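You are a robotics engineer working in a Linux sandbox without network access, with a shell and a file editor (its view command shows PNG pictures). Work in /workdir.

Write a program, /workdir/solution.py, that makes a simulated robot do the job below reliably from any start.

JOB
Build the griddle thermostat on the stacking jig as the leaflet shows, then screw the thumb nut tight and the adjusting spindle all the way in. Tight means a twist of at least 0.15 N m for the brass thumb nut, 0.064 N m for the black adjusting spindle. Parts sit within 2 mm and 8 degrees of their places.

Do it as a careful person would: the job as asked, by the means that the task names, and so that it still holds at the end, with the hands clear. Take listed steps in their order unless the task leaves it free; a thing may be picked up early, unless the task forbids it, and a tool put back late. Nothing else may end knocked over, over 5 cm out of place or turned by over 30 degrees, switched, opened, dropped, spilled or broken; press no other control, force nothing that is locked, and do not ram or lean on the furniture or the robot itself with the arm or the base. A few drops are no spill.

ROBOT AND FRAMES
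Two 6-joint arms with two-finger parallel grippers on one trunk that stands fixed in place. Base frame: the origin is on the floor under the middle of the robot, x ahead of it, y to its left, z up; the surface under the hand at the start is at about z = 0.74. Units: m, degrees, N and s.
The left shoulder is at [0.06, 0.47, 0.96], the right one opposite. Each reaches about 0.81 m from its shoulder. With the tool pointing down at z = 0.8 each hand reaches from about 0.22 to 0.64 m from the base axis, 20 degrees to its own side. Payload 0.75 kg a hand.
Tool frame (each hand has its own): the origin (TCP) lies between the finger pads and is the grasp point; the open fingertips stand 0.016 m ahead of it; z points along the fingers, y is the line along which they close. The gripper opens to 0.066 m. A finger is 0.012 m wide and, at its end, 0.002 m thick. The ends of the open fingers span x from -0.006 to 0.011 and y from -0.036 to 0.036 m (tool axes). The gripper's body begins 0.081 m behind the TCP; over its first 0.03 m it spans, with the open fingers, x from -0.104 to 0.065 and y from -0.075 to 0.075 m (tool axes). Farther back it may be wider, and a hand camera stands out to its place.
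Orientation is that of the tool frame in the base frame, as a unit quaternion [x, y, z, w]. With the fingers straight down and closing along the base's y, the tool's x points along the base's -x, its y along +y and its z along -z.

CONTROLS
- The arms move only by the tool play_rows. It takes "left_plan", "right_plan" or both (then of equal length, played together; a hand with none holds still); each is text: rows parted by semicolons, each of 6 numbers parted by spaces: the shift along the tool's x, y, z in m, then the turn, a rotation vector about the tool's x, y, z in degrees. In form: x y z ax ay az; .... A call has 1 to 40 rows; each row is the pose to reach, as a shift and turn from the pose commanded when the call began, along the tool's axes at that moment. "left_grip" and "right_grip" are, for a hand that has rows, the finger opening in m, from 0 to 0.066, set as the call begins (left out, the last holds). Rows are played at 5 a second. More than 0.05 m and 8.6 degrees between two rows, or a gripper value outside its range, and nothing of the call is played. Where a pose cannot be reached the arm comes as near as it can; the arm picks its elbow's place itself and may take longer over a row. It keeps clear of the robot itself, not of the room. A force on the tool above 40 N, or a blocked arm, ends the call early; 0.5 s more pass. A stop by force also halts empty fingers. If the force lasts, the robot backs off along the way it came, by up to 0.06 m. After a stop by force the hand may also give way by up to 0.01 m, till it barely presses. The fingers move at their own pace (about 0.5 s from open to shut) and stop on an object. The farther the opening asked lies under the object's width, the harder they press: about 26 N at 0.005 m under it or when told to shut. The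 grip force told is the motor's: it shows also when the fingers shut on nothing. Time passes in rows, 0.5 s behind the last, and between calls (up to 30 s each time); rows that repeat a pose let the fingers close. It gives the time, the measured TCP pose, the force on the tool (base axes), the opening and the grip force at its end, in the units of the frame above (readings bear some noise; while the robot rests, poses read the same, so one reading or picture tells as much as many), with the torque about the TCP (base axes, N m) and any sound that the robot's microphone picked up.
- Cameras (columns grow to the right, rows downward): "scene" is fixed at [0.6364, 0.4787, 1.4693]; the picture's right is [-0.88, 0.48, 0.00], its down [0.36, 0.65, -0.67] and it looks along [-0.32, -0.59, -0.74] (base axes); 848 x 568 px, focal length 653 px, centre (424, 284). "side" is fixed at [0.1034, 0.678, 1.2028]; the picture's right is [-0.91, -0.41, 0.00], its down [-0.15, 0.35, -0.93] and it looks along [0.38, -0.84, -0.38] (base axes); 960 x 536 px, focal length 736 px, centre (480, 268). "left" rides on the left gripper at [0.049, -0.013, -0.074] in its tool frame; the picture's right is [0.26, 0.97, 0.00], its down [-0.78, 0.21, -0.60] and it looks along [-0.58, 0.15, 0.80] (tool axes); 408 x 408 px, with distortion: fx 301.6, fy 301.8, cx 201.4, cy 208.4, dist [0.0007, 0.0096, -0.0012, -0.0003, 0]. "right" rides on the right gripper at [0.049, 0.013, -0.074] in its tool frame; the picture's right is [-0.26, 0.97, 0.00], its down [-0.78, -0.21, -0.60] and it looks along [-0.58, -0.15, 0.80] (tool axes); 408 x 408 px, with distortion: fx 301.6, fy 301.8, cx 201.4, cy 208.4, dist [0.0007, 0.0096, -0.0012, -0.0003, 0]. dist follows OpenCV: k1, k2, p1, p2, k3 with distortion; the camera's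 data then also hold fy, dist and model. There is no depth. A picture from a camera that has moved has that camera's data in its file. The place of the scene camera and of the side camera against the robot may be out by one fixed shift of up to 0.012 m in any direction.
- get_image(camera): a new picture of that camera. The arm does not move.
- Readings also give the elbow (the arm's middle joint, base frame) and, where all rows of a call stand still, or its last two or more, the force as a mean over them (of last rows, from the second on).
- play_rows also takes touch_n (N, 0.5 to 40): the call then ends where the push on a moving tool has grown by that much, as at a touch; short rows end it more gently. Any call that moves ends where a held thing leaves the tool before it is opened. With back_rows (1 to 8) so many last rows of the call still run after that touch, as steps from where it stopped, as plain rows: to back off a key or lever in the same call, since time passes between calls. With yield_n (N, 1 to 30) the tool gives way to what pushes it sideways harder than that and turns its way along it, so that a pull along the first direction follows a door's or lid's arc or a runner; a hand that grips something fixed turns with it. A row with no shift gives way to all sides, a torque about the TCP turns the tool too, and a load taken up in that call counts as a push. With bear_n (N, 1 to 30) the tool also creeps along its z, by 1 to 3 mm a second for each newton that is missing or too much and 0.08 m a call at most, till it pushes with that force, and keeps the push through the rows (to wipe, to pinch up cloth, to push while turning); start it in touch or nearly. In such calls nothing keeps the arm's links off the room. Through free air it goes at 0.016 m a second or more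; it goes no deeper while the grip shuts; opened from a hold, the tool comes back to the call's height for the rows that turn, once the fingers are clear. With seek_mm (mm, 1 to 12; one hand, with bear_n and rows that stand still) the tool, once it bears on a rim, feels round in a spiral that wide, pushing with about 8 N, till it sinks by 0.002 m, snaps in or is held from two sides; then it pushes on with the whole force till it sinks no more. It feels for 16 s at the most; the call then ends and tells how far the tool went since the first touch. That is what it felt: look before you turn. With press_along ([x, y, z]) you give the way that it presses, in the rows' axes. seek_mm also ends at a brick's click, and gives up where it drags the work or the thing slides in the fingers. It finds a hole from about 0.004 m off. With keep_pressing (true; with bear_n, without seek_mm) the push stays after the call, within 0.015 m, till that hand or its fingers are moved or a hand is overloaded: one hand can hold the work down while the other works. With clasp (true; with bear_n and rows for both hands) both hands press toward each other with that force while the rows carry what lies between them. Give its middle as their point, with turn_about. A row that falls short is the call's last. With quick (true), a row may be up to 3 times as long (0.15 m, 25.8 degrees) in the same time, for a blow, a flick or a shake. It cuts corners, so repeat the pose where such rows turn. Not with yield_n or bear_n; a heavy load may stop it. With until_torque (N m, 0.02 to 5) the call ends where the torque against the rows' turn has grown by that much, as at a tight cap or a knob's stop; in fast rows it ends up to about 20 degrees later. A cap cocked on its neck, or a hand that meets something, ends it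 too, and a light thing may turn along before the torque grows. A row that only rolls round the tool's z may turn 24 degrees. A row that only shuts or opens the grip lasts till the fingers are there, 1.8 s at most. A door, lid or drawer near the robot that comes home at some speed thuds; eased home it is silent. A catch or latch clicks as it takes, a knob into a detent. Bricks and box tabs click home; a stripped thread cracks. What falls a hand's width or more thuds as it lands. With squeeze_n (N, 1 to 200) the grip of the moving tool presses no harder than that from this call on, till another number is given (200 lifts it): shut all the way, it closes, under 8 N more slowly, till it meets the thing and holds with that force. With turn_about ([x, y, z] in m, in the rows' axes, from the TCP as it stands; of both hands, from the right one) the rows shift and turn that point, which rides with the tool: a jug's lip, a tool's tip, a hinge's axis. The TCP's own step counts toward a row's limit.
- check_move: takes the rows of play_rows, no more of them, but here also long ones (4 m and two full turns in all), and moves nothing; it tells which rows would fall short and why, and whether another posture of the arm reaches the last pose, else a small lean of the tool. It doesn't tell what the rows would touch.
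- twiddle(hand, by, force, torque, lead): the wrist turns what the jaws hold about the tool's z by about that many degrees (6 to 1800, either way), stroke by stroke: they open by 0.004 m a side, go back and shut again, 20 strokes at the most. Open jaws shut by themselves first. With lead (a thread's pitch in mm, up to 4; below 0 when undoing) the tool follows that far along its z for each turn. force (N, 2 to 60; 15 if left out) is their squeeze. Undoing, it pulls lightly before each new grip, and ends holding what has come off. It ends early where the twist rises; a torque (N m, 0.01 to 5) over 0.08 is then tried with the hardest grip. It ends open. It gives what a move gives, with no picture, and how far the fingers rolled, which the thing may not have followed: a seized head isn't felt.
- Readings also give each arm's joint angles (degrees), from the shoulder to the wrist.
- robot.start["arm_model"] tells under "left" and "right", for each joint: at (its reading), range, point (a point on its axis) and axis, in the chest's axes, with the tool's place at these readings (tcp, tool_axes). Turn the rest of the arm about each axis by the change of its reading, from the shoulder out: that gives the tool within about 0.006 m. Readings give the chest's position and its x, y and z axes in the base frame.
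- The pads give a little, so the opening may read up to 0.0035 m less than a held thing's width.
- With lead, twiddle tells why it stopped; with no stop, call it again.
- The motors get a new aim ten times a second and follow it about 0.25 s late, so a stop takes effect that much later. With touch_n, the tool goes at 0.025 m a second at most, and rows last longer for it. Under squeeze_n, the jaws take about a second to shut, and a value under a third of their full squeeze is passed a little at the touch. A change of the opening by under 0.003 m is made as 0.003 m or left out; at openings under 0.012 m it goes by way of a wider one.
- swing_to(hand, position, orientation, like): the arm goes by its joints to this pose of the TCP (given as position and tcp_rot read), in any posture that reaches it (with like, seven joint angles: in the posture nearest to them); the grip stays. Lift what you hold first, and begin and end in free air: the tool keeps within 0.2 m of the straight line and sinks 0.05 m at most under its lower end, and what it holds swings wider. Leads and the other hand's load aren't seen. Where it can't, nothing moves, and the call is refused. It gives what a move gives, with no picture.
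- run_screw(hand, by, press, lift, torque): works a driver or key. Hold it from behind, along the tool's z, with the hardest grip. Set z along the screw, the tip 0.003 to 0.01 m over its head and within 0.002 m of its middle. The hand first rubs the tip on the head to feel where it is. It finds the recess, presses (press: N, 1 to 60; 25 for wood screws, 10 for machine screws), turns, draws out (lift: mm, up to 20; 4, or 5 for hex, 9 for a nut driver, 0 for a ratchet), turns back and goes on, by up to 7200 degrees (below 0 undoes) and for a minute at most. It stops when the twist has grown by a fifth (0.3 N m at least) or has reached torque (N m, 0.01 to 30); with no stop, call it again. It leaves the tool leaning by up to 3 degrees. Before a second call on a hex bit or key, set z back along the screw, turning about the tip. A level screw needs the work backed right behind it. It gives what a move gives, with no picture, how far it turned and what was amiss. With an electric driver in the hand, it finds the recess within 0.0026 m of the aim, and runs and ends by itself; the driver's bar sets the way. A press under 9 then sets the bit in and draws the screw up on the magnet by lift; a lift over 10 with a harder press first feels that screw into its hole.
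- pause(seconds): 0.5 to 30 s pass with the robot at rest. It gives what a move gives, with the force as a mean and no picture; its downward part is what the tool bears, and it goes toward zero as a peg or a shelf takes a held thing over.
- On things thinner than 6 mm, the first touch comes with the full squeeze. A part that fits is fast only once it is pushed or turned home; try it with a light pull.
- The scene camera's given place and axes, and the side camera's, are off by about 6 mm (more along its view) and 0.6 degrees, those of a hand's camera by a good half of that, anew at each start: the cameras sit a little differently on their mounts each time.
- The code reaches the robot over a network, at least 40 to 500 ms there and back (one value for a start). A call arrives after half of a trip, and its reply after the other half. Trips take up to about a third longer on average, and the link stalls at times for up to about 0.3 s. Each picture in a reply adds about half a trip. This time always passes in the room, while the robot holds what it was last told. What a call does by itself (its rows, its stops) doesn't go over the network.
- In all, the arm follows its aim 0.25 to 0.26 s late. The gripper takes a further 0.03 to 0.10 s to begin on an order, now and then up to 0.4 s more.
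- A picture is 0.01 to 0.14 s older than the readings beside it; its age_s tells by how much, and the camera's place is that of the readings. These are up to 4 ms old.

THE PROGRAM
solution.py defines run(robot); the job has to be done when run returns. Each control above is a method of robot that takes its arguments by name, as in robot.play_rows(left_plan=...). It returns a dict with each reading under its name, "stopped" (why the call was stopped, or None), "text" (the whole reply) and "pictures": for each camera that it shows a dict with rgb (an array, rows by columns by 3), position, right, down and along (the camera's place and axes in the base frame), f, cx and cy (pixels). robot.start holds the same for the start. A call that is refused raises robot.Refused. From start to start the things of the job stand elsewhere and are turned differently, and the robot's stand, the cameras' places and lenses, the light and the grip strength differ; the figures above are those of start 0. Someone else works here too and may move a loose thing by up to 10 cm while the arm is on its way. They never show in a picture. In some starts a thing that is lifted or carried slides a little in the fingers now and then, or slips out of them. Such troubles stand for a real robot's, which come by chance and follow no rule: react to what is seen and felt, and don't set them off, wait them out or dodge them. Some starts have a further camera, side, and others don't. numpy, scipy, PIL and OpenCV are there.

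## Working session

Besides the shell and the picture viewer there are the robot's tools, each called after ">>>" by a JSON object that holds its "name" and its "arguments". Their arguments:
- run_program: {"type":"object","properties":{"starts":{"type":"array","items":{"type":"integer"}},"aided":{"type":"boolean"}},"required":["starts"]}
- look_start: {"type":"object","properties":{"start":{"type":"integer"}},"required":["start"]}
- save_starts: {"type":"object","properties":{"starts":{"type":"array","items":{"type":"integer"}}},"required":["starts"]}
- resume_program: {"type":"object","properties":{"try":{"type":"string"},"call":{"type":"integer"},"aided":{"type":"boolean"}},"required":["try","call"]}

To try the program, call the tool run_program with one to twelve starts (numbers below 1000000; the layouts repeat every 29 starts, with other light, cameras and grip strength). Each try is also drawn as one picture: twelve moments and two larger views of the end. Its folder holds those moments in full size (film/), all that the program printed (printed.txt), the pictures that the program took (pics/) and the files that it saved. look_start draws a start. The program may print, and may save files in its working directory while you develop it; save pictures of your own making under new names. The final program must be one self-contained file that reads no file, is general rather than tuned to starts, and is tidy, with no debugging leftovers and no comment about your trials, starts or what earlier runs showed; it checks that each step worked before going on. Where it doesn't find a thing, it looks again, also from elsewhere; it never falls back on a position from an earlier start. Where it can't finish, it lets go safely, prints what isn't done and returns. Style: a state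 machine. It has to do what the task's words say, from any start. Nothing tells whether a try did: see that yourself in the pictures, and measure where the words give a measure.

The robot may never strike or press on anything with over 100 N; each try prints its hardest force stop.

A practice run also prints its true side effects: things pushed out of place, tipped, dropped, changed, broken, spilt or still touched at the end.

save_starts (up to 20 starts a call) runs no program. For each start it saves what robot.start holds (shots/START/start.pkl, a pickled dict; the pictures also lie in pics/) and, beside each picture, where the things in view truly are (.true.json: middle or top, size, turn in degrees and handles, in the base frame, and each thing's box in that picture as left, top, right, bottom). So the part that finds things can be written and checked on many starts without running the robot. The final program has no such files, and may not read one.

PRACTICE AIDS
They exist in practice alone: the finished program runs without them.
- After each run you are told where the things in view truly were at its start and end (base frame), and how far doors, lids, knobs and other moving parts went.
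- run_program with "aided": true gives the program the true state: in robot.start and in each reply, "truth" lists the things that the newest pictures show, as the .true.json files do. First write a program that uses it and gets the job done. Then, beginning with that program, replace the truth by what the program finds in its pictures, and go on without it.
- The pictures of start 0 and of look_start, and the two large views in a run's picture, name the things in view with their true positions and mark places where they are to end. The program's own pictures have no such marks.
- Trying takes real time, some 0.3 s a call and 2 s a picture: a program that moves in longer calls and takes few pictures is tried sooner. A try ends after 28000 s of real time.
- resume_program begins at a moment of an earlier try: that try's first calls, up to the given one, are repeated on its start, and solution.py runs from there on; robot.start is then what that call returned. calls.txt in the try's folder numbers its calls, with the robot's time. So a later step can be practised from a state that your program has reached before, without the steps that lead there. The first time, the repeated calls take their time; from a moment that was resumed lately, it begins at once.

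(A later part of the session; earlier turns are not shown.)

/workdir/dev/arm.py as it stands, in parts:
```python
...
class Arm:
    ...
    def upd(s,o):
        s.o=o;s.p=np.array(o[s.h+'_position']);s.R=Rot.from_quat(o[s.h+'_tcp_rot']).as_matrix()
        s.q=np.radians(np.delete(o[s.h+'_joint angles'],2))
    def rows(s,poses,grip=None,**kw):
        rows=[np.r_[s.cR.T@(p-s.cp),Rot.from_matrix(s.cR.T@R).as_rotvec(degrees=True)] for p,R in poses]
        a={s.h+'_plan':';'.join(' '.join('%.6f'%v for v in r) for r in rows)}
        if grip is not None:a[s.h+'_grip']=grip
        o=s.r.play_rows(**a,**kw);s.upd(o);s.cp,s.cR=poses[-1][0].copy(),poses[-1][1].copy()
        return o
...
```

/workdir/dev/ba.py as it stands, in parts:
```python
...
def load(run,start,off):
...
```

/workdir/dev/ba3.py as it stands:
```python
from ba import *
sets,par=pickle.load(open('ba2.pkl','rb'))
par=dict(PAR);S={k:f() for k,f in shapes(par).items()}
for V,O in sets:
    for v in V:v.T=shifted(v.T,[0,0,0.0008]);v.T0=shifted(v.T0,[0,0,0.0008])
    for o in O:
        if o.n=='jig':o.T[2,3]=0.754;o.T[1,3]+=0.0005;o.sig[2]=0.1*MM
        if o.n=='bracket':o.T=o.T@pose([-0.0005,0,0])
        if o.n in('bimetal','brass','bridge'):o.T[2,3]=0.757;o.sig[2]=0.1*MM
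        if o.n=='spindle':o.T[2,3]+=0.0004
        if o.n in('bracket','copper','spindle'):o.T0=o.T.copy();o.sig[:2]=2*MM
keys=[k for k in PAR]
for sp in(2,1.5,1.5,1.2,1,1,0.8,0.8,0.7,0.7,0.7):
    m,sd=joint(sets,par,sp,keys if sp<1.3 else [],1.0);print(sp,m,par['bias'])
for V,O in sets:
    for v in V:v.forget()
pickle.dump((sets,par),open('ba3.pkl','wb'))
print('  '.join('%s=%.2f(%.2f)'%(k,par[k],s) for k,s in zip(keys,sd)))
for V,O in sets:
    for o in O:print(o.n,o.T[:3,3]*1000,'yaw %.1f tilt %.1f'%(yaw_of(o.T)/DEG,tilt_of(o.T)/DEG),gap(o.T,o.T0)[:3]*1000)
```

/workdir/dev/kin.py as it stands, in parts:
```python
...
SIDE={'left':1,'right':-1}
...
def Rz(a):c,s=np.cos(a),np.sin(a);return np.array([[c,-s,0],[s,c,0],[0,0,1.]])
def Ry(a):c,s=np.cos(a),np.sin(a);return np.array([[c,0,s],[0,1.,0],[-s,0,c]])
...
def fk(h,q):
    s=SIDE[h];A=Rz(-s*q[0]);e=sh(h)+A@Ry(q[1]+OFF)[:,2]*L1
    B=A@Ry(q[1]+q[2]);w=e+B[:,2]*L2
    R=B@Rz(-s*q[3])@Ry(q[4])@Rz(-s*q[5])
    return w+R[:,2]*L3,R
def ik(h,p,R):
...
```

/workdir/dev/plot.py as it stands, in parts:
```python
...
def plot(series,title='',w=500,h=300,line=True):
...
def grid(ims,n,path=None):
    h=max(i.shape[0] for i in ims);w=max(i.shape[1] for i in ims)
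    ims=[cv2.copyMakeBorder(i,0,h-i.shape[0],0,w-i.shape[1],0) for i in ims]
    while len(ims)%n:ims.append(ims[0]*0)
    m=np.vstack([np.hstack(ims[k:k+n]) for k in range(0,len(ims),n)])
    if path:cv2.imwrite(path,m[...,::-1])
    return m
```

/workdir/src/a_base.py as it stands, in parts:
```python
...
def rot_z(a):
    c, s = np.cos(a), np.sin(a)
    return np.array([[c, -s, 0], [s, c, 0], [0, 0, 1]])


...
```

View /workdir/v/a.png

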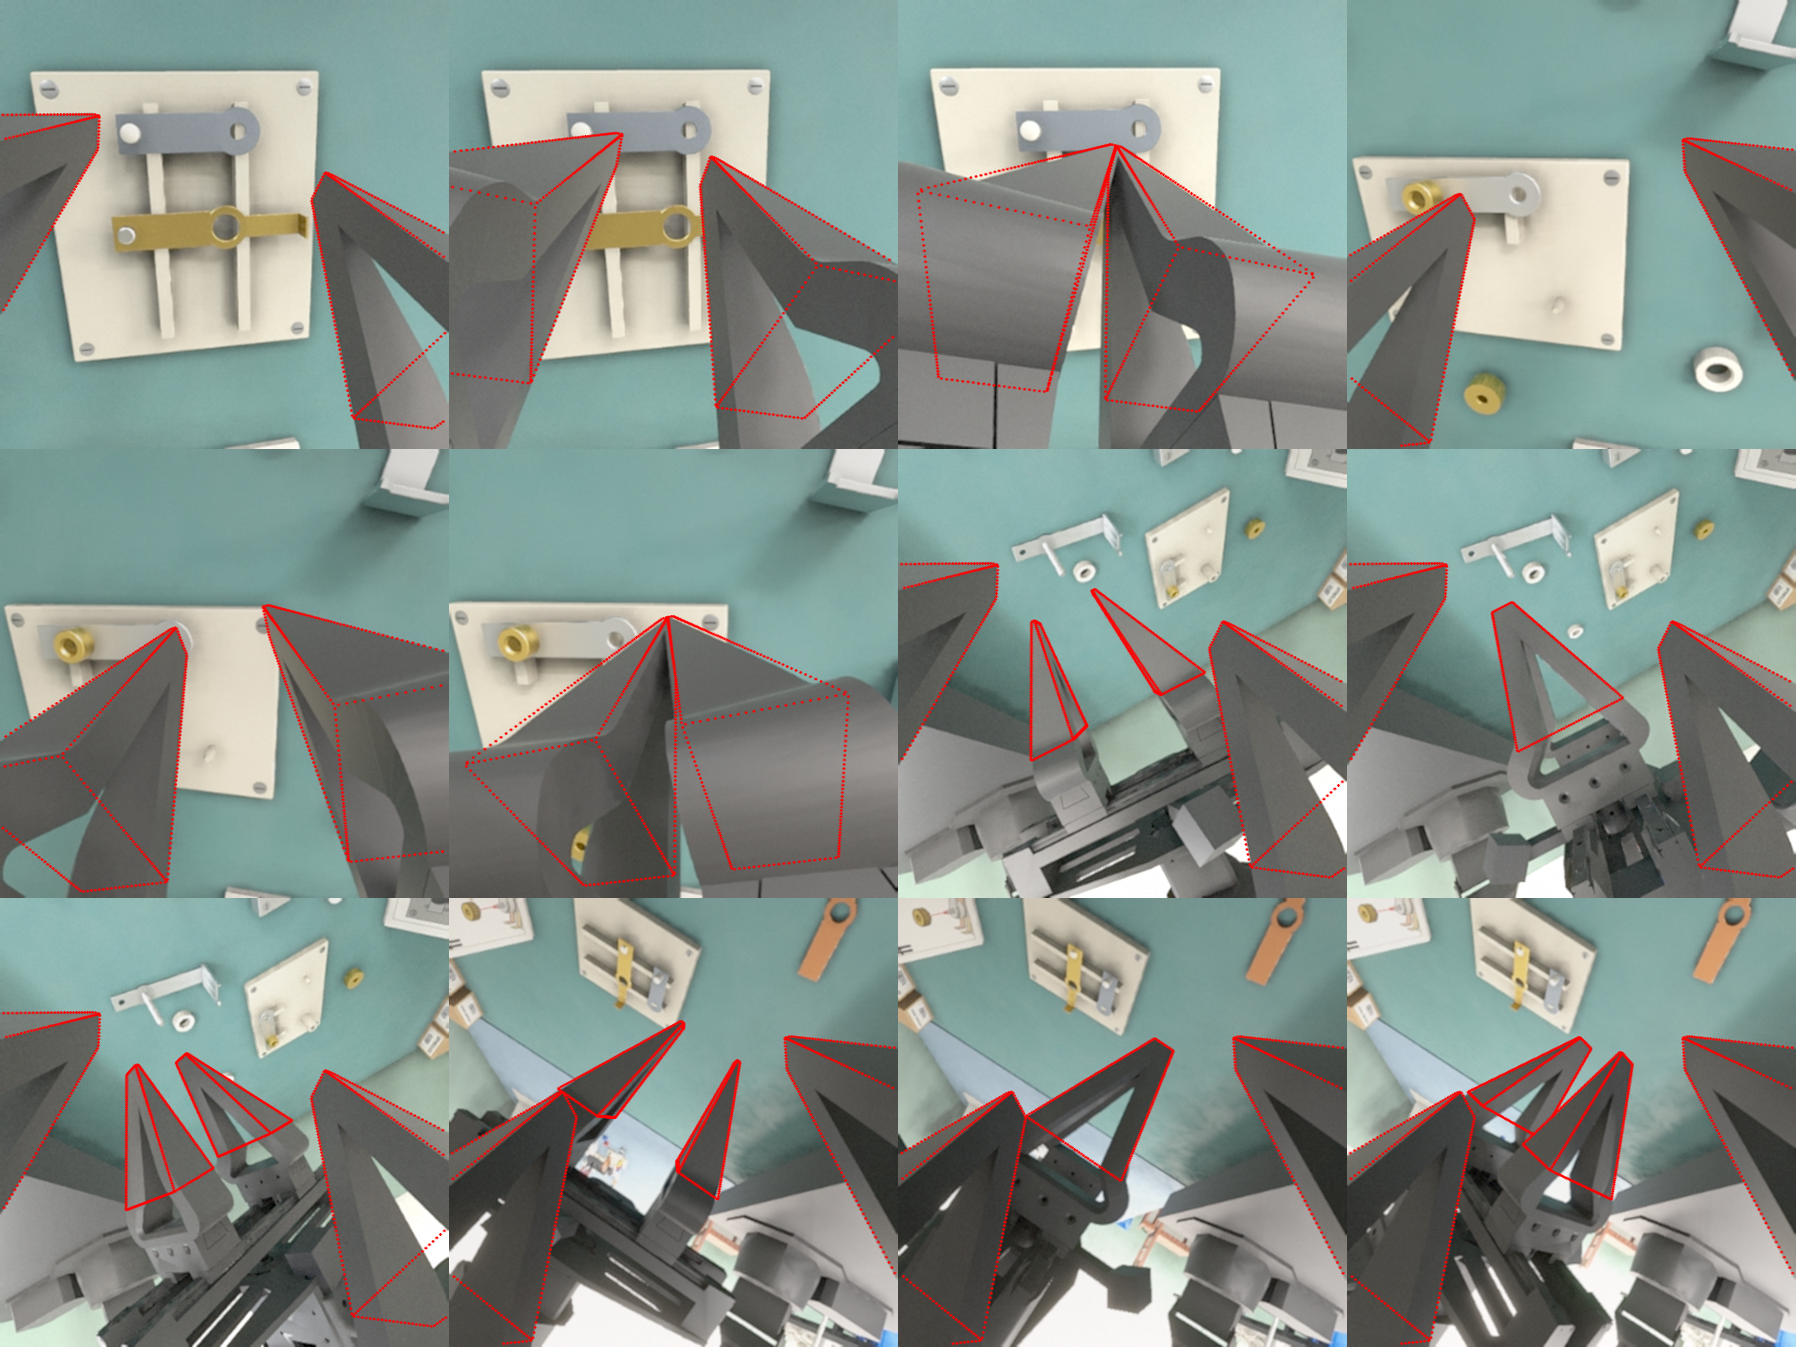

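```bash
cd /workdir
cat runs/007_start3/solution.py; echo; cat runs/006_start2/solution.py; cut -c1-200 runs/006_start2/printed.txt | head -70
```

```text
import sys; sys.path.insert(0,'/workdir/dev')
from arm import *
np.set_printoptions(suppress=True,linewidth=200,precision=2)
def run(robot):
    L=Arm(robot,'left');A=Arm(robot,'right');t0=time.time()
    Z=Rz(np.radians(45))
    R=Z@Ry(np.pi-np.radians(15))
    p=np.array([0.485,-0.02,0.87])
    A.goj(p,R);rec=[]
    q=ik('right',p,R)
    for j,deg,n,hold,kw in [(5,0.02,1,0,{}),(5,0.1,1,0,{}),(5,0.3,1,0,{}),(5,1,1,0,{}),(5,4,1,0,{}),(5,1,8,0,{}),(5,1,1,3,{}),(0,0.01,1,0,{}),(0,0.025,1,0,{}),(0,0.1,1,0,{}),(0,0.4,1,0,{}),(0,0.4,10,0,{}),(0,0.4,1,0,dict(touch_n=30))]:
        F=[];Q=[]
        for i in range(16):
            d=np.zeros(6);d[j]=np.radians(deg)*(1 if i<8 else -1)
            P=[fk('right',q+d*(k+1)/n) for k in range(n)];q=q+d
            o=A.rows(P+P[-1:]*hold,**kw)
            F.append((Z.T@o['right_ft_force'])[0]);Q.append(np.degrees(A.q-q))
            rec.append(((j,deg,n,hold,bool(kw)),q.copy(),A.q.copy(),A.p.copy(),o['t'],o['right_ft_force'],o['right_torque']))
        Q=np.array(Q)
        print(j,deg,n,hold,kw,'dFr rms %.1f'%np.std(np.diff(F)),'dq rms',np.std(np.diff(Q,axis=0),axis=0))
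    pickle.dump(rec,open('log.pkl','wb'))
    print(time.time()-t0)

import sys; sys.path.insert(0,'/workdir/dev')
from arm import *
np.set_printoptions(suppress=True,linewidth=200,precision=2)
def run(robot):
    L=Arm(robot,'left');A=Arm(robot,'right');t0=time.time()
    Z=Rz(np.radians(45))
    R=Z@Ry(np.pi-np.radians(15))
    p=np.array([0.485,-0.02,0.87])
    A.goj(p,R);A.show()
    def sh(tag): print(tag,'%.1f'%A.o['t'],'cmd',Z.T@(A.cp-p)*1000,'pos',(Z.T@(A.p-p)*1000).round(1),'rot',(Z.T@Rot.from_matrix(A.R@R.T).as_rotvec(degrees=True)).round(1),np.degrees(A.q),A.o['stopped'] or '')
    for i in range(6): A.rows([(p,R)]);sh('zero')
    for i in range(4): A.rows([(p,R)]*5);sh('zero5')
    for i in range(10): A.rows([(p+Z@[0,0.0005*(i+1),0],R)]);sh('tan')
    for i in range(8): A.rows([(p+Z@[0,0.005+0.0005*(i+1),0],R)]*4);sh('tan4')
    for i in range(8): A.rows([(p+Z@[0,0.009+0.0005*(i+1),0],R)],touch_n=20);sh('tanT')
    c=A.cp
    for i in range(10): A.rows([(c+Z@[-0.0005*(i+1),0,0],R)]);sh('rad')
    c=A.cp
    for i in range(14): A.rows([(c+Z@[0,0,-0.001*(i+1)],R)]);sh('down')
    for i in range(3): A.upd(robot.pause(seconds=1));sh('pause')
    print(time.time()-t0)
 right [ 0.48 -0.02  0.87] err [-0.6 -4.7 -2.5] [-0.78  0.54 -0.52] F [-8.2, -8.2, -0.6] q [46.6 50.7 47.5 -0.8 67.8  2.3]  
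zero 3.2 cmd [0. 0. 0.] pos [-2.2 -2.9 -2.1] rot [-0.2  0.7 -0.5] [46.6 50.9 47.1 -0.8 67.8  2.2] 
zero 4.2 cmd [0. 0. 0.] pos [-2.1 -2.9 -2.1] rot [-0.2  0.7 -0.5] [46.6 50.9 47.1 -0.8 67.8  2.2] 
zero 5.1 cmd [0. 0. 0.] pos [-2.  -2.8 -2.1] rot [-0.2  0.7 -0.5] [46.6 50.9 47.  -0.8 67.8  2.2] 
zero 6.0 cmd [0. 0. 0.] pos [-1.8 -2.8 -2.1] rot [-0.2  0.7 -0.5] [46.6 50.9 47.  -0.8 67.8  2.2] 
zero 7.0 cmd [0. 0. 0.] pos [-1.8 -2.8 -2.1] rot [-0.2  0.7 -0.5] [46.6 50.9 47.  -0.8 67.8  2.2] 
zero 7.9 cmd [0. 0. 0.] pos [-1.7 -2.7 -2.1] rot [-0.2  0.7 -0.5] [46.6 51.  47.  -0.8 67.8  2.2] 
zero5 9.7 cmd [0. 0. 0.] pos [-1.8 -2.7 -2.2] rot [-0.2  0.6 -0.4] [46.6 51.  46.9 -0.8 67.8  2.1] 
zero5 11.4 cmd [0. 0. 0.] pos [-1.7 -2.7 -2.2] rot [-0.2  0.6 -0.4] [46.6 51.  46.9 -0.8 67.8  2.1] 
zero5 13.2 cmd [0. 0. 0.] pos [-1.6 -2.6 -2.3] rot [-0.2  0.6 -0.4] [46.6 51.  46.9 -0.8 67.8  2.1] 
zero5 14.9 cmd [0. 0. 0.] pos [-1.6 -2.5 -2.4] rot [-0.2  0.6 -0.4] [46.6 51.1 46.8 -0.8 67.8  2.1] 
tan 15.8 cmd [-0.   0.5  0. ] pos [-1.6 -2.6 -2.4] rot [-0.2  0.6 -0.4] [46.6 51.1 46.8 -0.8 67.8  2.1] 
tan 16.8 cmd [-0.  1.  0.] pos [-1.6 -2.5 -1.8] rot [-0.2  0.7 -0.4] [46.6 51.1 46.7 -0.8 68.   2.1] 
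tan 17.7 cmd [0.  1.5 0. ] pos [-1.5 -2.5 -1.7] rot [-0.2  0.7 -0.4] [46.6 51.1 46.6 -0.8 68.   2.1] 
tan 18.7 cmd [0. 2. 0.] pos [-1.3 -2.1 -1.3] rot [-0.2  0.6 -0.4] [46.7 51.1 46.5 -0.8 68.   2.1] 
tan 19.6 cmd [-0.   2.5  0. ] pos [-1.1 -2.  -1.3] rot [-0.2  0.6 -0.4] [46.7 51.1 46.5 -0.8 68.   2.1] 
tan 20.6 cmd [-0.  3.  0.] pos [-0.7 -1.8 -1.7] rot [-0.2  0.6 -0.2] [46.7 51.3 46.2 -0.8 68.1  2.1] 
tan 21.5 cmd [0.  3.5 0. ] pos [ 0.4 -0.1 -1.2] rot [-0.2  0.6 -0.1] [46.9 51.5 45.7 -0.8 68.4  2.1] 
tan 22.4 cmd [0. 4. 0.] pos [ 0.4  0.3 -1.2] rot [-0.2  0.6 -0.1] [46.9 51.5 45.7 -0.8 68.4  2.1] 
tan 23.4 cmd [-0.   4.5  0. ] pos [ 0.1  0.7 -1.1] rot [-0.2  0.7 -0.1] [46.9 51.5 45.7 -0.8 68.4  2.1] 
tan 24.3 cmd [-0.  5.  0.] pos [ 0.2  0.8 -1.1] rot [-0.2  0.7 -0.1] [46.9 51.6 45.6 -0.8 68.4  2.1] 
tan4 25.9 cmd [0.  5.5 0. ] pos [ 0.5  1.8 -1.1] rot [-0.1  0.6  0. ] [47.  51.6 45.6 -0.8 68.4  2.1] 
tan4 27.4 cmd [0. 6. 0.] pos [ 0.2  2.3 -1.3] rot [-0.2  0.5  0. ] [47.1 51.6 45.6 -0.8 68.4  2.2] 
tan4 28.9 cmd [0.  6.5 0. ] pos [ 0.2  3.  -1.4] rot [-0.1  0.5 -0.1] [47.2 51.6 45.6 -0.8 68.4  2.3] 
tan4 30.5 cmd [-0.  7.  0.] pos [ 0.3  3.3 -1.4] rot [-0.1  0.5 -0.1] [47.2 51.6 45.6 -0.8 68.4  2.3] 
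tan4 32.0 cmd [-0.   7.5  0. ] pos [ 0.4  3.4 -1.7] rot [-0.2  0.5  0. ] [47.2 51.6 45.6 -0.8 68.3  2.3] 
tan4 33.6 cmd [0. 8. 0.] pos [ 0.4  3.5 -1.9] rot [-0.2  0.5  0. ] [47.2 51.6 45.6 -0.8 68.3  2.4] 
tan4 35.1 cmd [0.  8.5 0. ] pos [ 0.4  4.4 -2. ] rot [-0.2  0.5 -0. ] [47.3 51.6 45.7 -0.9 68.3  2.5] 
tan4 36.7 cmd [-0.  9.  0.] pos [ 0.3  4.5 -2.2] rot [-0.2  0.7 -0. ] [47.3 51.7 45.7 -0.9 68.3  2.5] 
tanT 37.7 cmd [-0.   9.5  0. ] pos [ 0.3  5.2 -2.3] rot [-0.2  0.7 -0. ] [47.4 51.7 45.7 -0.9 68.3  2.6] 
tanT 38.6 cmd [ 0. 10.  0.] pos [ 0.1  5.9 -2.4] rot [-0.2  0.7 -0. ] [47.5 51.7 45.7 -0.9 68.4  2.7] 
tanT 39.6 cmd [ 0.  10.5  0. ] pos [ 0.1  6.5 -2.4] rot [-0.2  0.7 -0. ] [47.5 51.7 45.7 -0.9 68.4  2.7] 
tanT 40.5 cmd [-0. 11.  0.] pos [-0.1  7.  -2.6] rot [-0.2  0.7 -0. ] [47.6 51.7 45.7 -0.9 68.4  2.8] 
tanT 41.5 cmd [-0.  11.5  0. ] pos [-0.1  7.4 -2.6] rot [-0.2  0.7 -0. ] [47.6 51.7 45.7 -1.  68.4  2.8] 
tanT 42.4 cmd [-0. 12.  0.] pos [-0.5  9.  -2.8] rot [-0.3  0.8 -0.1] [47.8 51.7 45.7 -1.  68.5  3. ] 
tanT 43.4 cmd [ 0.  12.5  0. ] pos [-0.4  9.1 -2.7] rot [-0.3  0.8 -0.1] [47.8 51.7 45.6 -1.  68.5  3. ] 
tanT 44.3 cmd [ 0. 13.  0.] pos [-0.3  9.2 -1.9] rot [-0.3  0.7 -0.1] [47.8 51.7 45.5 -1.  68.6  3. ] 
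rad 45.2 cmd [-0.5 13.   0. ] pos [-0.2  9.3 -1.8] rot [-0.3  0.7 -0.1] [47.8 51.7 45.4 -1.  68.7  3. ] 
rad 46.2 cmd [-1. 13.  0.] pos [ 0.3  9.5 -1.5] rot [-0.2  0.7 -0.1] [47.8 51.7 45.4 -1.  68.5  3. ] 
rad 47.1 cmd [-1.5 13.   0. ] pos [ 0.3  9.6 -1.6] rot [-0.2  0.7 -0.1] [47.8 51.7 45.4 -1.  68.5  3. ] 
rad 48.1 cmd [-2. 13.  0.] pos [ 0.2  9.7 -1.8] rot [-0.2  0.7 -0.1] [47.8 51.7 45.5 -1.  68.5  3. ] 
rad 49.0 cmd [-2.5 13.   0. ] pos [-1.5  9.8 -6.2] rot [-0.3  1.  -0.1] [47.8 51.7 46.2 -1.  68.1  3. ] 
rad 50.0 cmd [-3. 13.  0.] pos [ -3.    9.8 -10.2] rot [-0.3  1.2 -0. ] [47.8 51.7 46.9 -1.  67.6  3. ] 
rad 50.9 cmd [-3.5 13.   0. ] pos [ -3.4   9.6 -11.1] rot [-0.2  1.3 -0. ] [47.9 51.7 47.2 -1.  67.6  3. ] 
rad 51.8 cmd [-4. 13.  0.] pos [ -4.9   9.6 -14.2] rot [-0.3  1.6  0.1] [47.9 51.7 47.8 -1.  67.2  3. ] 
rad 52.8 cmd [-4.5 13.   0. ] pos [ -5.    9.7 -14.1] rot [-0.3  1.6  0.1] [47.9 51.7 47.8 -1.  67.2  3. ] 
rad 53.7 cmd [-5. 13.  0.] pos [ -5.4   9.6 -14.5] rot [-0.3  1.6  0.1] [47.9 51.6 47.9 -1.  67.2  3.1] 
down 54.7 cmd [-5. 13. -1.] pos [ -5.7   9.9 -16.5] rot [-0.3  1.7  0.1] [47.9 51.6 48.3 -1.  66.8  3.1] 
down 55.6 cmd [-5. 13. -2.] pos [ -6.5   9.8 -18.3] rot [-0.3  1.7  0.1] [47.9 51.6 48.7 -1.  66.5  3.1] 
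down 56.5 cmd [-5. 13. -3.] pos [ -7.1  10.1 -19.3] rot [-0.3  1.8  0. ] [47.9 51.5 49.1 -1.  66.3  3.1] 
down 57.5 cmd [-5. 13. -4.] pos [ -7.1  10.2 -19.1] rot [-0.3  1.7  0.1] [47.9 51.5 49.1 -1.  66.2  3.1] 
down 58.4 cmd [-5. 13. -5.] pos [ -7.4   9.8 -21. ] rot [-0.3  1.8  0. ] [47.9 51.5 49.5 -1.  65.9  3.1] 
down 59.4 cmd [-5. 13. -6.] pos [ -7.4   9.9 -20.8] rot [-0.3  1.7  0.1] [47.9 51.4 49.5 -1.  65.9  3.1] 
down 60.3 cmd [-5. 13. -7.] pos [ -7.1  10.  -20.6] rot [-0.3  1.6  0.1] [47.9 51.4 49.5 -1.  65.8  3.1] 
down 61.2 cmd [-5. 13. -8.] pos [ -7.1  10.  -20.5] rot [-0.3  1.6  0.1] [47.9 51.4 49.5 -1.  65.8  3.1] 
down 62.2 cmd [-5. 13. -9.] pos [ -6.7  10.1 -20.4] rot [-0.3  1.4  0.1] [47.9 51.4 49.5 -1.  65.7  3.1] 
down 63.1 cmd [ -5.  13. -10.] pos [ -6.5  10.2 -20.2] rot [-0.3  1.4  0.1] [47.9 51.4 49.5 -1.  65.7  3.1] 
down 64.1 cmd [ -5.  13. -11.] pos [ -6.2  10.2 -20. ] rot [-0.3  1.4  0.1] [47.9 51.4 49.5 -1.  65.6  3.1] 
down 65.0 cmd [ -5.  13. -12.] pos [ -6.1  10.  -19.8] rot [-0.3  1.3 -0. ] [47.9 51.4 49.5 -1.  65.6  3.1] 
down 66.0 cmd [ -5.  13. -13.] pos [ -4.5  10.5 -19.5] rot [-0.2  0.9 -0. ] [47.9 51.4 49.5 -1.  65.1  3.1] 
down 66.9 cmd [ -5.  13. -14.] pos [ -4.4  10.5 -19.8] rot [-0.2  0.9 -0. ] [47.9 51.4 49.6 -1.  65.   3.1] 
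pause 68.6 cmd [ -5.  13. -14.] pos [ -4.4  10.5 -19.8] rot [-0.2  0.9 -0. ] [47.9 51.4 49.6 -1.  65.   3.1] 
pause 70.4 cmd [ -5.  13. -14.] pos [ -4.4  10.5 -19.7] rot [-0.2  0.9 -0. ] [47.9 51.4 49.6 -1.  65.   3.1] 
pause 72.1 cmd [ -5.  13. -14.] pos [ -4.4  10.5 -19.7] rot [-0.2  0.9 -0. ] [47.9 51.4 49.6 -1.  65.   3.1] 
31.922197103500366
```

```bash
cd /workdir/dev && cat ../runs/007_start3/printed.txt && cat > t3.py <<'EOF'
from kf import *
rec=pickle.load(open('/workdir/runs/007_start3/log.pkl','rb'))
D=np.array([r[1]-r[2] for r in rec])/DEG
tau=np.array([kin.jac('right',r[2]).T@np.r_[r[5],r[6]] for r in rec])
ims=[]
for j in range(6):
    ims.append(plot([(np.arange(len(D)),D[:,j]),(np.arange(len(D)),-tau[:,j]/[0.75,4.6,3.5,0.3,0.65,0.2][j])],'joint %d cmd-meas (red), torque/kp (green)'%j,w=900,h=330))
grid(ims,2,'../v/a.png')
EOF
python t3.py
```

```text
5 0.02 1 0 {} dFr rms 2.2 dq rms [0.02 0.03 0.04 0.03 0.02 0.04]
5 0.1 1 0 {} dFr rms 2.8 dq rms [0.   0.02 0.06 0.02 0.09 0.1 ]
5 0.3 1 0 {} dFr rms 6.9 dq rms [0.   0.   0.02 0.13 0.17 0.24]
5 1 1 0 {} dFr rms 8.0 dq rms [0.02 0.   0.12 0.04 0.28 0.31]
5 4 1 0 {} dFr rms 7.9 dq rms [0.02 0.   0.13 0.1  0.3  0.24]
5 1 8 0 {} dFr rms 4.5 dq rms [0.02 0.   0.17 0.08 0.24 0.35]
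5 1 1 3 {} dFr rms 6.9 dq rms [0.   0.   0.23 0.04 0.3  0.31]
0 0.01 1 0 {} dFr rms 4.9 dq rms [0.01 0.02 0.02 0.   0.06 0.  ]
0 0.025 1 0 {} dFr rms 2.8 dq rms [0.02 0.   0.   0.   0.   0.02]
0 0.1 1 0 {} dFr rms 5.1 dq rms [0.1  0.   0.09 0.13 0.12 0.04]
0 0.4 1 0 {} dFr rms 8.3 dq rms [0.21 0.02 0.19 0.13 0.3  0.05]
0 0.4 10 0 {} dFr rms 9.2 dq rms [0.18 0.02 0.14 0.15 0.29 0.07]
0 0.4 1 0 {'touch_n': 30} dFr rms 6.1 dq rms [0.19 0.04 0.16 0.12 0.3  0.02]
108.38183522224426
```

View /workdir/v/a.png

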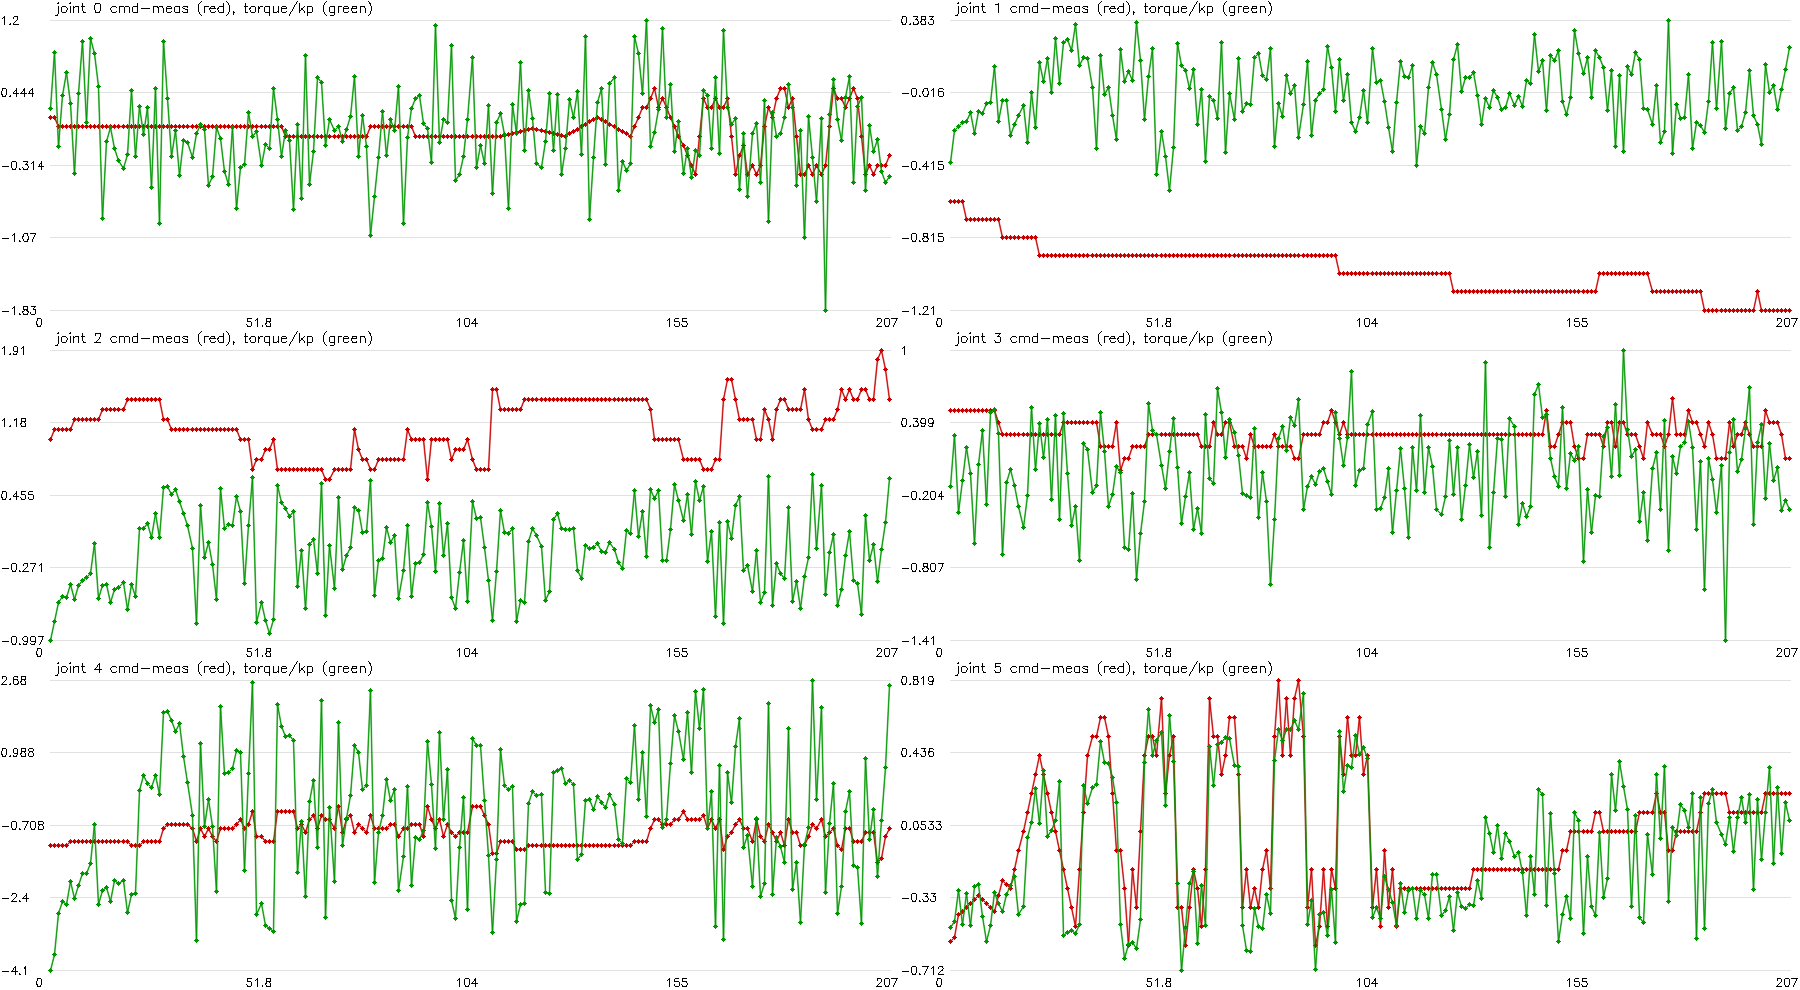

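```bash
cd /workdir && cat > solution.py <<'EOF'
import sys; sys.path.insert(0,'/workdir/dev')
from arm import *
np.set_printoptions(suppress=True,linewidth=200,precision=2)
def run(robot):
    A=Arm(robot,'right');t0=time.time()
    Z=Rz(np.radians(45));R=Z@Ry(np.pi-np.radians(15));p=np.array([0.485,-0.02,0.87]);t=Z[:,1]
    rec=[]
    def swing(p):
        o=robot.swing_to(hand='right',position=list(map(float,p)),orientation=list(map(float,Rot.from_matrix(R).as_quat())));A.upd(o);A.cp=p.copy();A.cR=R.copy();return o
    def note(tag,o):rec.append((tag,ik('right',A.cp,A.cR),A.q.copy(),A.p.copy(),o['t'],o['right_ft_force'],o['right_torque'],o.get('right_mean force')))
    o=swing(p);print(o['text']);note('swing',o)
    print(robot.check_move(right_plan='0 0 0 0 0 0')['text'])
    for i in range(15):note('zero',A.rows([(p,R)]))
    for s in(0.02,0.1,0.25,0.5,1):
        for i in range(24):note('alt%g'%s,A.rows([(p+t*s*1e-3*(i%2==0),R)]))
    for i in range(20):note('outback',A.rows([(p+t*2e-3,R),(p,R)]))
    for i in range(20):note('outback+tiny',A.rows([(p+t*2e-3,R),(p,R)]+[(p+t*2e-5*(k%2==0),R) for k in range(4)]))
    for i in range(10):
        note('big,tiny',A.rows([(p+t*2e-3,R),(p,R)]));note('big,tiny',A.rows([(p+t*2e-5,R)]));note('big,tiny',A.rows([(p,R)]))
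    for i in range(20):note('swing1',swing(p+t*1e-3*(i%2==0)))
    for i in range(16):note('quick1',A.rows([(p+t*1e-3*(i%2==0),R)],quick=True))
    for i in range(16):note('yield1',A.rows([(p+t*1e-3*(i%2==0),R)],yield_n=30))
    pickle.dump(rec,open('log.pkl','wb'))
    print(time.time()-t0)
EOF
```

```text
(no output)
```

>>> {"name": "run_program", "arguments": {"starts": [0]}}

```text
start 0: the program ran to its end; ended at 237 s after 259 calls; force stops 0; side effects: none; picture: runs/010_start0/film.png
truly, at the start (base frame, m): stud bracket middle [0.36, -0.109, 0.762], turned -14.0 degrees; grey bimetal strip middle [0.43, 0.177, 0.762], turned -90.0 degrees; brown ceramic tube middle [0.395, -0.013, 0.753], turned -175.0 degrees; white ceramic ring middle [0.549, -0.11, 0.744], turned 30.0 degrees; brass contact spring middle [0.472, 0.184, 0.762], turned -90.0 degrees; white ceramic ring middle [0.366, -0.159, 0.744], turned 169.0 degrees; copper contact spring middle [0.319, 0.043, 0.746], turned 100.0 degrees; white ceramic ring middle [0.384, -0.309, 0.744], turned -8.0 degrees; steel top bridge middle [0.456, -0.235, 0.763], turned -88.0 degrees; brass thumb nut middle [0.587, -0.242, 0.746], turned -34.0 degrees; black adjusting spindle middle [0.528, 0.043, 0.749], turned 97.0 degrees; leaflet middle [0.712, 0.025, 0.873], turned -89.0 degrees
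truly, at the end (base frame, m): stud bracket middle [0.36, -0.109, 0.762], turned -14.0 degrees; grey bimetal strip middle [0.43, 0.177, 0.762], turned -90.0 degrees; brown ceramic tube middle [0.395, -0.013, 0.753], turned -175.0 degrees; white ceramic ring middle [0.549, -0.11, 0.744], turned 30.0 degrees; brass contact spring middle [0.472, 0.184, 0.762], turned -90.0 degrees; white ceramic ring middle [0.366, -0.159, 0.744], turned 169.0 degrees; copper contact spring middle [0.319, 0.043, 0.746], turned 100.0 degrees; white ceramic ring middle [0.384, -0.309, 0.744], turned -8.0 degrees; steel top bridge middle [0.456, -0.235, 0.763], turned -88.0 degrees; brass thumb nut middle [0.587, -0.242, 0.746], turned -34.0 degrees; black adjusting spindle middle [0.528, 0.043, 0.749], turned 97.0 degrees; leaflet middle [0.712, 0.025, 0.873], turned -89.0 degrees
t: 1.5
left_position: [0.3255, 0.1362, 0.9945]
left_tcp_rot: [0.002, 1.0, 0.011, -0.009]
left_ft_force: [-2.7, 2.7, -1.2]
left_torque: [-0.06, -0.08, -0.01]
left_opening: 0.066
left_gripper_force: 0.1
left_joint angles: [51.4, 14.9, 0.0, 82.9, 0.1, 83.8, 51.2]
left_elbow: [0.1439, 0.3651, 1.2351]
right_position: [0.4815, -0.0256, 0.8576]
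right_tcp_rot: [-0.376, 0.919, 0.044, 0.107]
right_ft_force: [-7.1, -7.1, 0.4]
right_torque: [-0.06, 0.06, -0.07]
right_opening: 0.066
right_gripper_force: 0.1
right_joint angles: [46.7, 51.1, 0.0, 48.6, -0.5, 67.1, 2.2]
right_elbow: [0.2462, -0.2729, 1.102]
chest position: [-0.0001, -0.0003, 0.9601]
chest axes: [[1.0, 0.0, 0.0], [0.0, 1.0, 0.0], [0.0, 0.0, 1.0]]
every row is in reach
119.81615543365479
```

```bash
cd /workdir/dev && cat > t4.py <<'EOF'
from geo import *
import itertools
rec=pickle.load(open('/workdir/runs/010_start0/log.pkl','rb'))
Z=rot_z(45*DEG)
F=np.array([r[5] for r in rec])@Z;P=(np.array([r[3] for r in rec])-[0.485,-0.02,0.87])@Z*1000;D=np.array([r[1]-r[2] for r in rec])/DEG;t=np.array([r[4] for r in rec])
i=0
for k,g in itertools.groupby(rec,lambda r:r[0]):
    n=len(list(g));print(k,i,'dt %.2f'%np.diff(t[i:i+n]).mean() if n>1 else '','Fr',F[i:i+n,0].round(0),'\n    dP',np.diff(P[i:i+n],axis=0).std(0) if n>1 else '');i+=n
x=np.arange(len(F))
grid([plot([(x,F[:,0]),(x,F[:,1]),(x,F[:,2])],'force r,t,z',w=1700,h=330),plot([(x,P[:,0]),(x,P[:,1]),(x,P[:,2]+12)],'pos r,t,z+12',w=1700,h=330),plot([(x,D[:,j]) for j in range(6)],'cmd-meas',w=1700,h=330)],1,'../v/a.png')
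EOF
python t4.py
```

```text
swing 0  Fr [-10.] 
    dP 
zero 1 dt 0.81 Fr [-11. -11. -10. -10.  -8.  -8.  -8.  -8.  -8.  -8.  -7.  -7.  -6.  -7.  -6.] 
    dP [0.08 0.04 0.09]
alt0.02 16 dt 0.82 Fr [-6. -4. -6. -5. -5. -5. -5. -4. -5. -4. -4. -4. -4. -3. -4. -3. -3. -3. -3. -3. -4. -3. -3. -3.] 
    dP [0.04 0.05 0.05]
alt0.1 40 dt 0.82 Fr [-2. -2. -3. -2. -3. -2. -3. -5. -5. -4. -4. -4. -3. -4. -3. -3. -3. -3. -3. -2. -3. -2. -2. -3.] 
    dP [0.02 0.04 0.05]
alt0.25 64 dt 0.81 Fr [ 5.  5.  1.  2.  3. -5. -6. -5. -6. -1. -3. -3. -2. -1. -1. -1. -2. -2. -2. -1. -2. -5. -1.  0.] 
    dP [0.08 0.03 0.05]
alt0.5 88 dt 0.82 Fr [-1. -0.  1.  0.  1.  0.  7.  6.  6. -2. -2. -1. -2. -2. -1. -1. -1. -1. -2. -1. -1. -2. -3. -7.] 
    dP [0.08 0.04 0.09]
alt1 112 dt 0.81 Fr [ -6.   2.  -5.   1.  -6.  -0.   0.   0.   3.   1.   3.   1.   4.  -2.  -2.  -2.  -4.  -2.  -5.  -7.  -7.  -5. -10. -10.] 
    dP [0.14 0.05 0.09]
outback 136 dt 1.02 Fr [ -1.  -0.  -2. -10. -10. -11.  -3.   1.  -1.  -2.  -2.  -2.  -4.  -4. -10.  -1.  -0.  -0.  -2.  -2.] 
    dP [0.08 0.06 0.07]
outback+tiny 156 dt 1.82 Fr [-2. -0. -5. -1. -0. -1.  4. -7. -3. -1. -4. -4. -4.  4.  2.  5.  8.  0. -2. -6.] 
    dP [0.31 0.07 0.46]
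big,tiny 176 dt 0.88 Fr [-1.  1.  1. -7. -7. -6. -7. -7. -7. -6. -5. -5.  1.  1.  2.  1.  0.  0. -1. -1. -0. -3. -3. -2. -3. -3. -3.  0. -1.  1.] 
    dP [0.04 0.05 0.06]
swing1 206 dt 0.81 Fr [-1. -1.  0.  1.  0. -0.  0.  0.  0. -0. -0.  0. -1.  0. -1. -0.  1. -0.  1.  1.] 
    dP [0.02 0.02 0.  ]
quick1 226 dt 0.81 Fr [ 1. -3. -2. -1. -2.  6.  8.  6.  6.  6.  1.  7.  7. -2. -2. -1.] 
    dP [0.09 0.04 0.09]
yield1 242 dt 0.81 Fr [-0.  7. -1.  6. -1. -3. -0. -2. -3. -3. -2.  6.  1.  6.  0. -3.] 
    dP [0.04 0.04 0.05]
```

View /workdir/v/a.png

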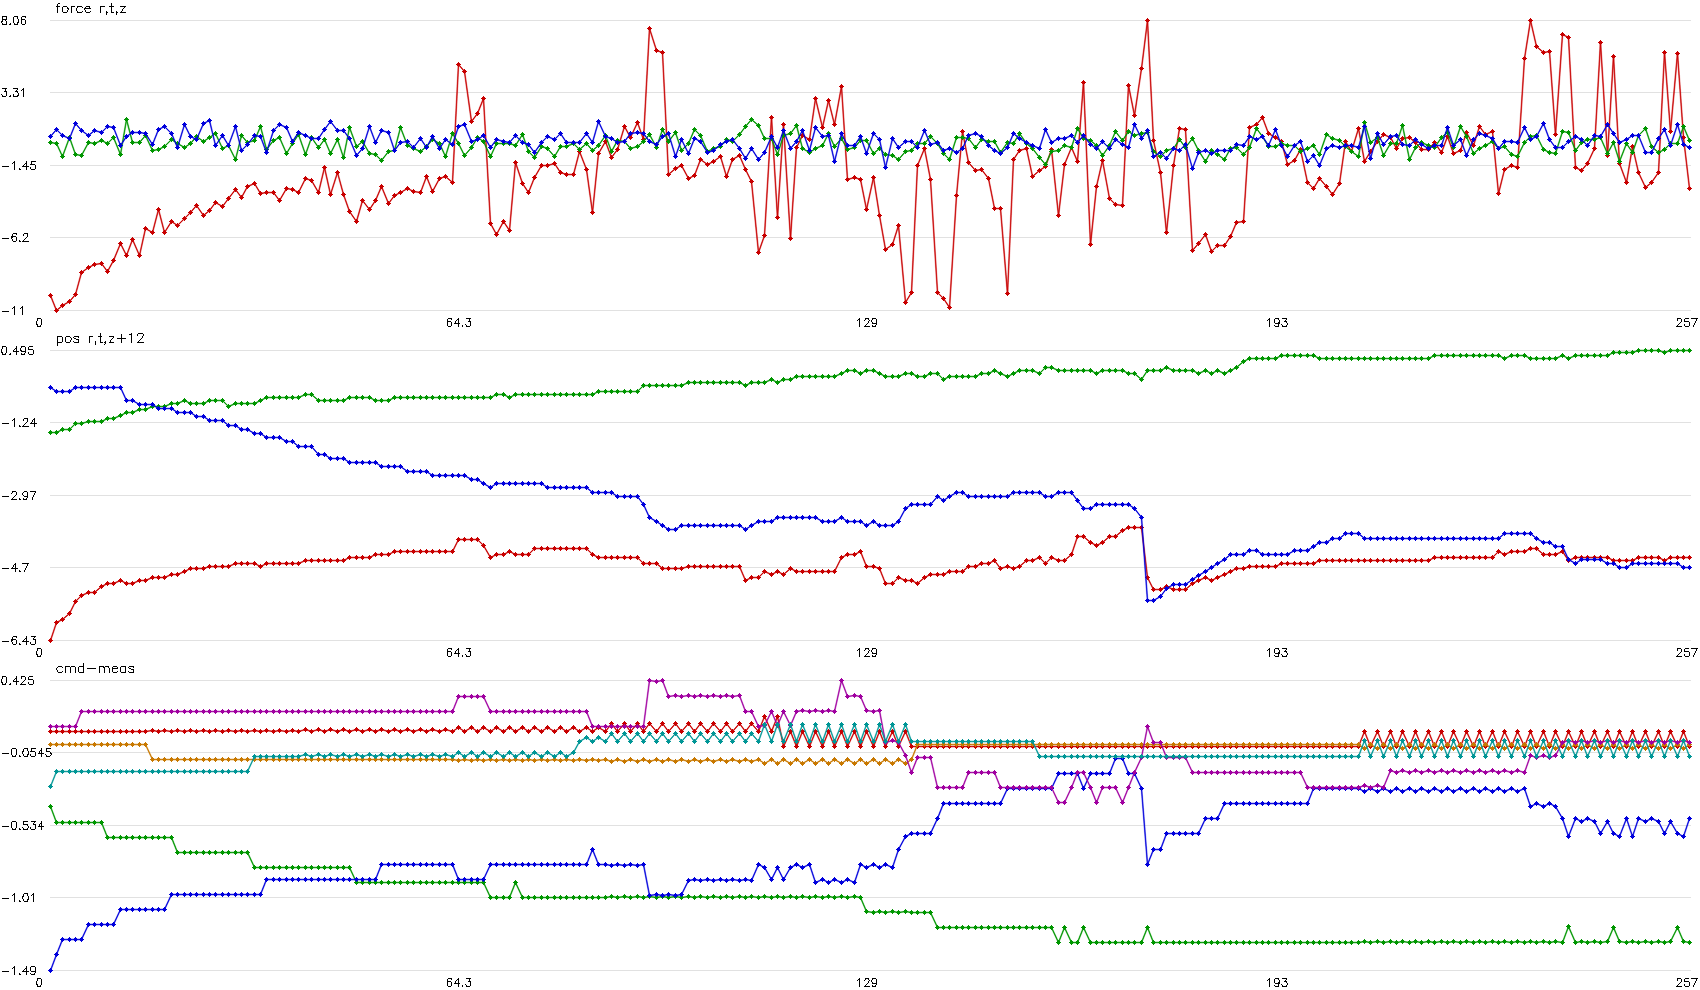

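```bash
cd /workdir
cat > solution.py <<'EOF'
import sys; sys.path.insert(0,'/workdir/dev')
from arm import *
np.set_printoptions(suppress=True,linewidth=200,precision=2)
def run(robot):
    t0=time.time();rec=[];rng=np.random.default_rng(1)
    for h,spots in(('right',[(0.485,-0.02,0.85,22,0),(0.35,-0.25,0.83,0,60),(0.5,-0.2,0.84,10,-120),(0.36,-0.03,0.98,60,20)]),('left',[(0.48,0.0,0.85,25,30),(0.43,0.2,0.84,0,-50)])):
        A=Arm(robot,h);s=SIDE[h]
        def swing(q):
            p,R=fk(h,q);d=np.degrees(q)
            o=robot.swing_to(hand=h,position=list(map(float,p)),orientation=list(map(float,Rot.from_matrix(R).as_quat())),like=[float(v) for v in np.insert(d,2,0)]);A.upd(o)
            rec.append((h,q.copy(),{k:v for k,v in o.items() if k!='pictures'}))
        for x,y,z,lean,roll in spots:
            az=np.arctan2(y-0.47*s,x-0.06);R=Rz(az)@Ry(np.pi-np.radians(lean))@Rz(np.radians(roll));q0=ik(h,np.array([x,y,z]),R)
            swing(q0+np.radians([0,-4,0,0,0,0]));swing(q0)
            sag=np.radians([0,1.3*np.sin(q0[1]+0.2)/0.88,0.3,0,0,0]);band=np.radians([0.25,1.1,0.55,0.35,0.35,0.45])
            for i in range(22):
                u=band*rng.uniform(0.6,1.7,6)*np.where(rng.random(6)<0.5+(q0-A.q)/band*0.2,1,-1)
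                if i%5==4:u*=2.5
                swing(A.q-sag+u)
                if i%2:swing(A.q-sag)
        swing(ik(h,np.array([0.3,0.4*s,1.0]),Ry(np.pi)))
    pickle.dump(rec,open('log.pkl','wb'))
    print(time.time()-t0)
EOF
```

```text
(no output)
```

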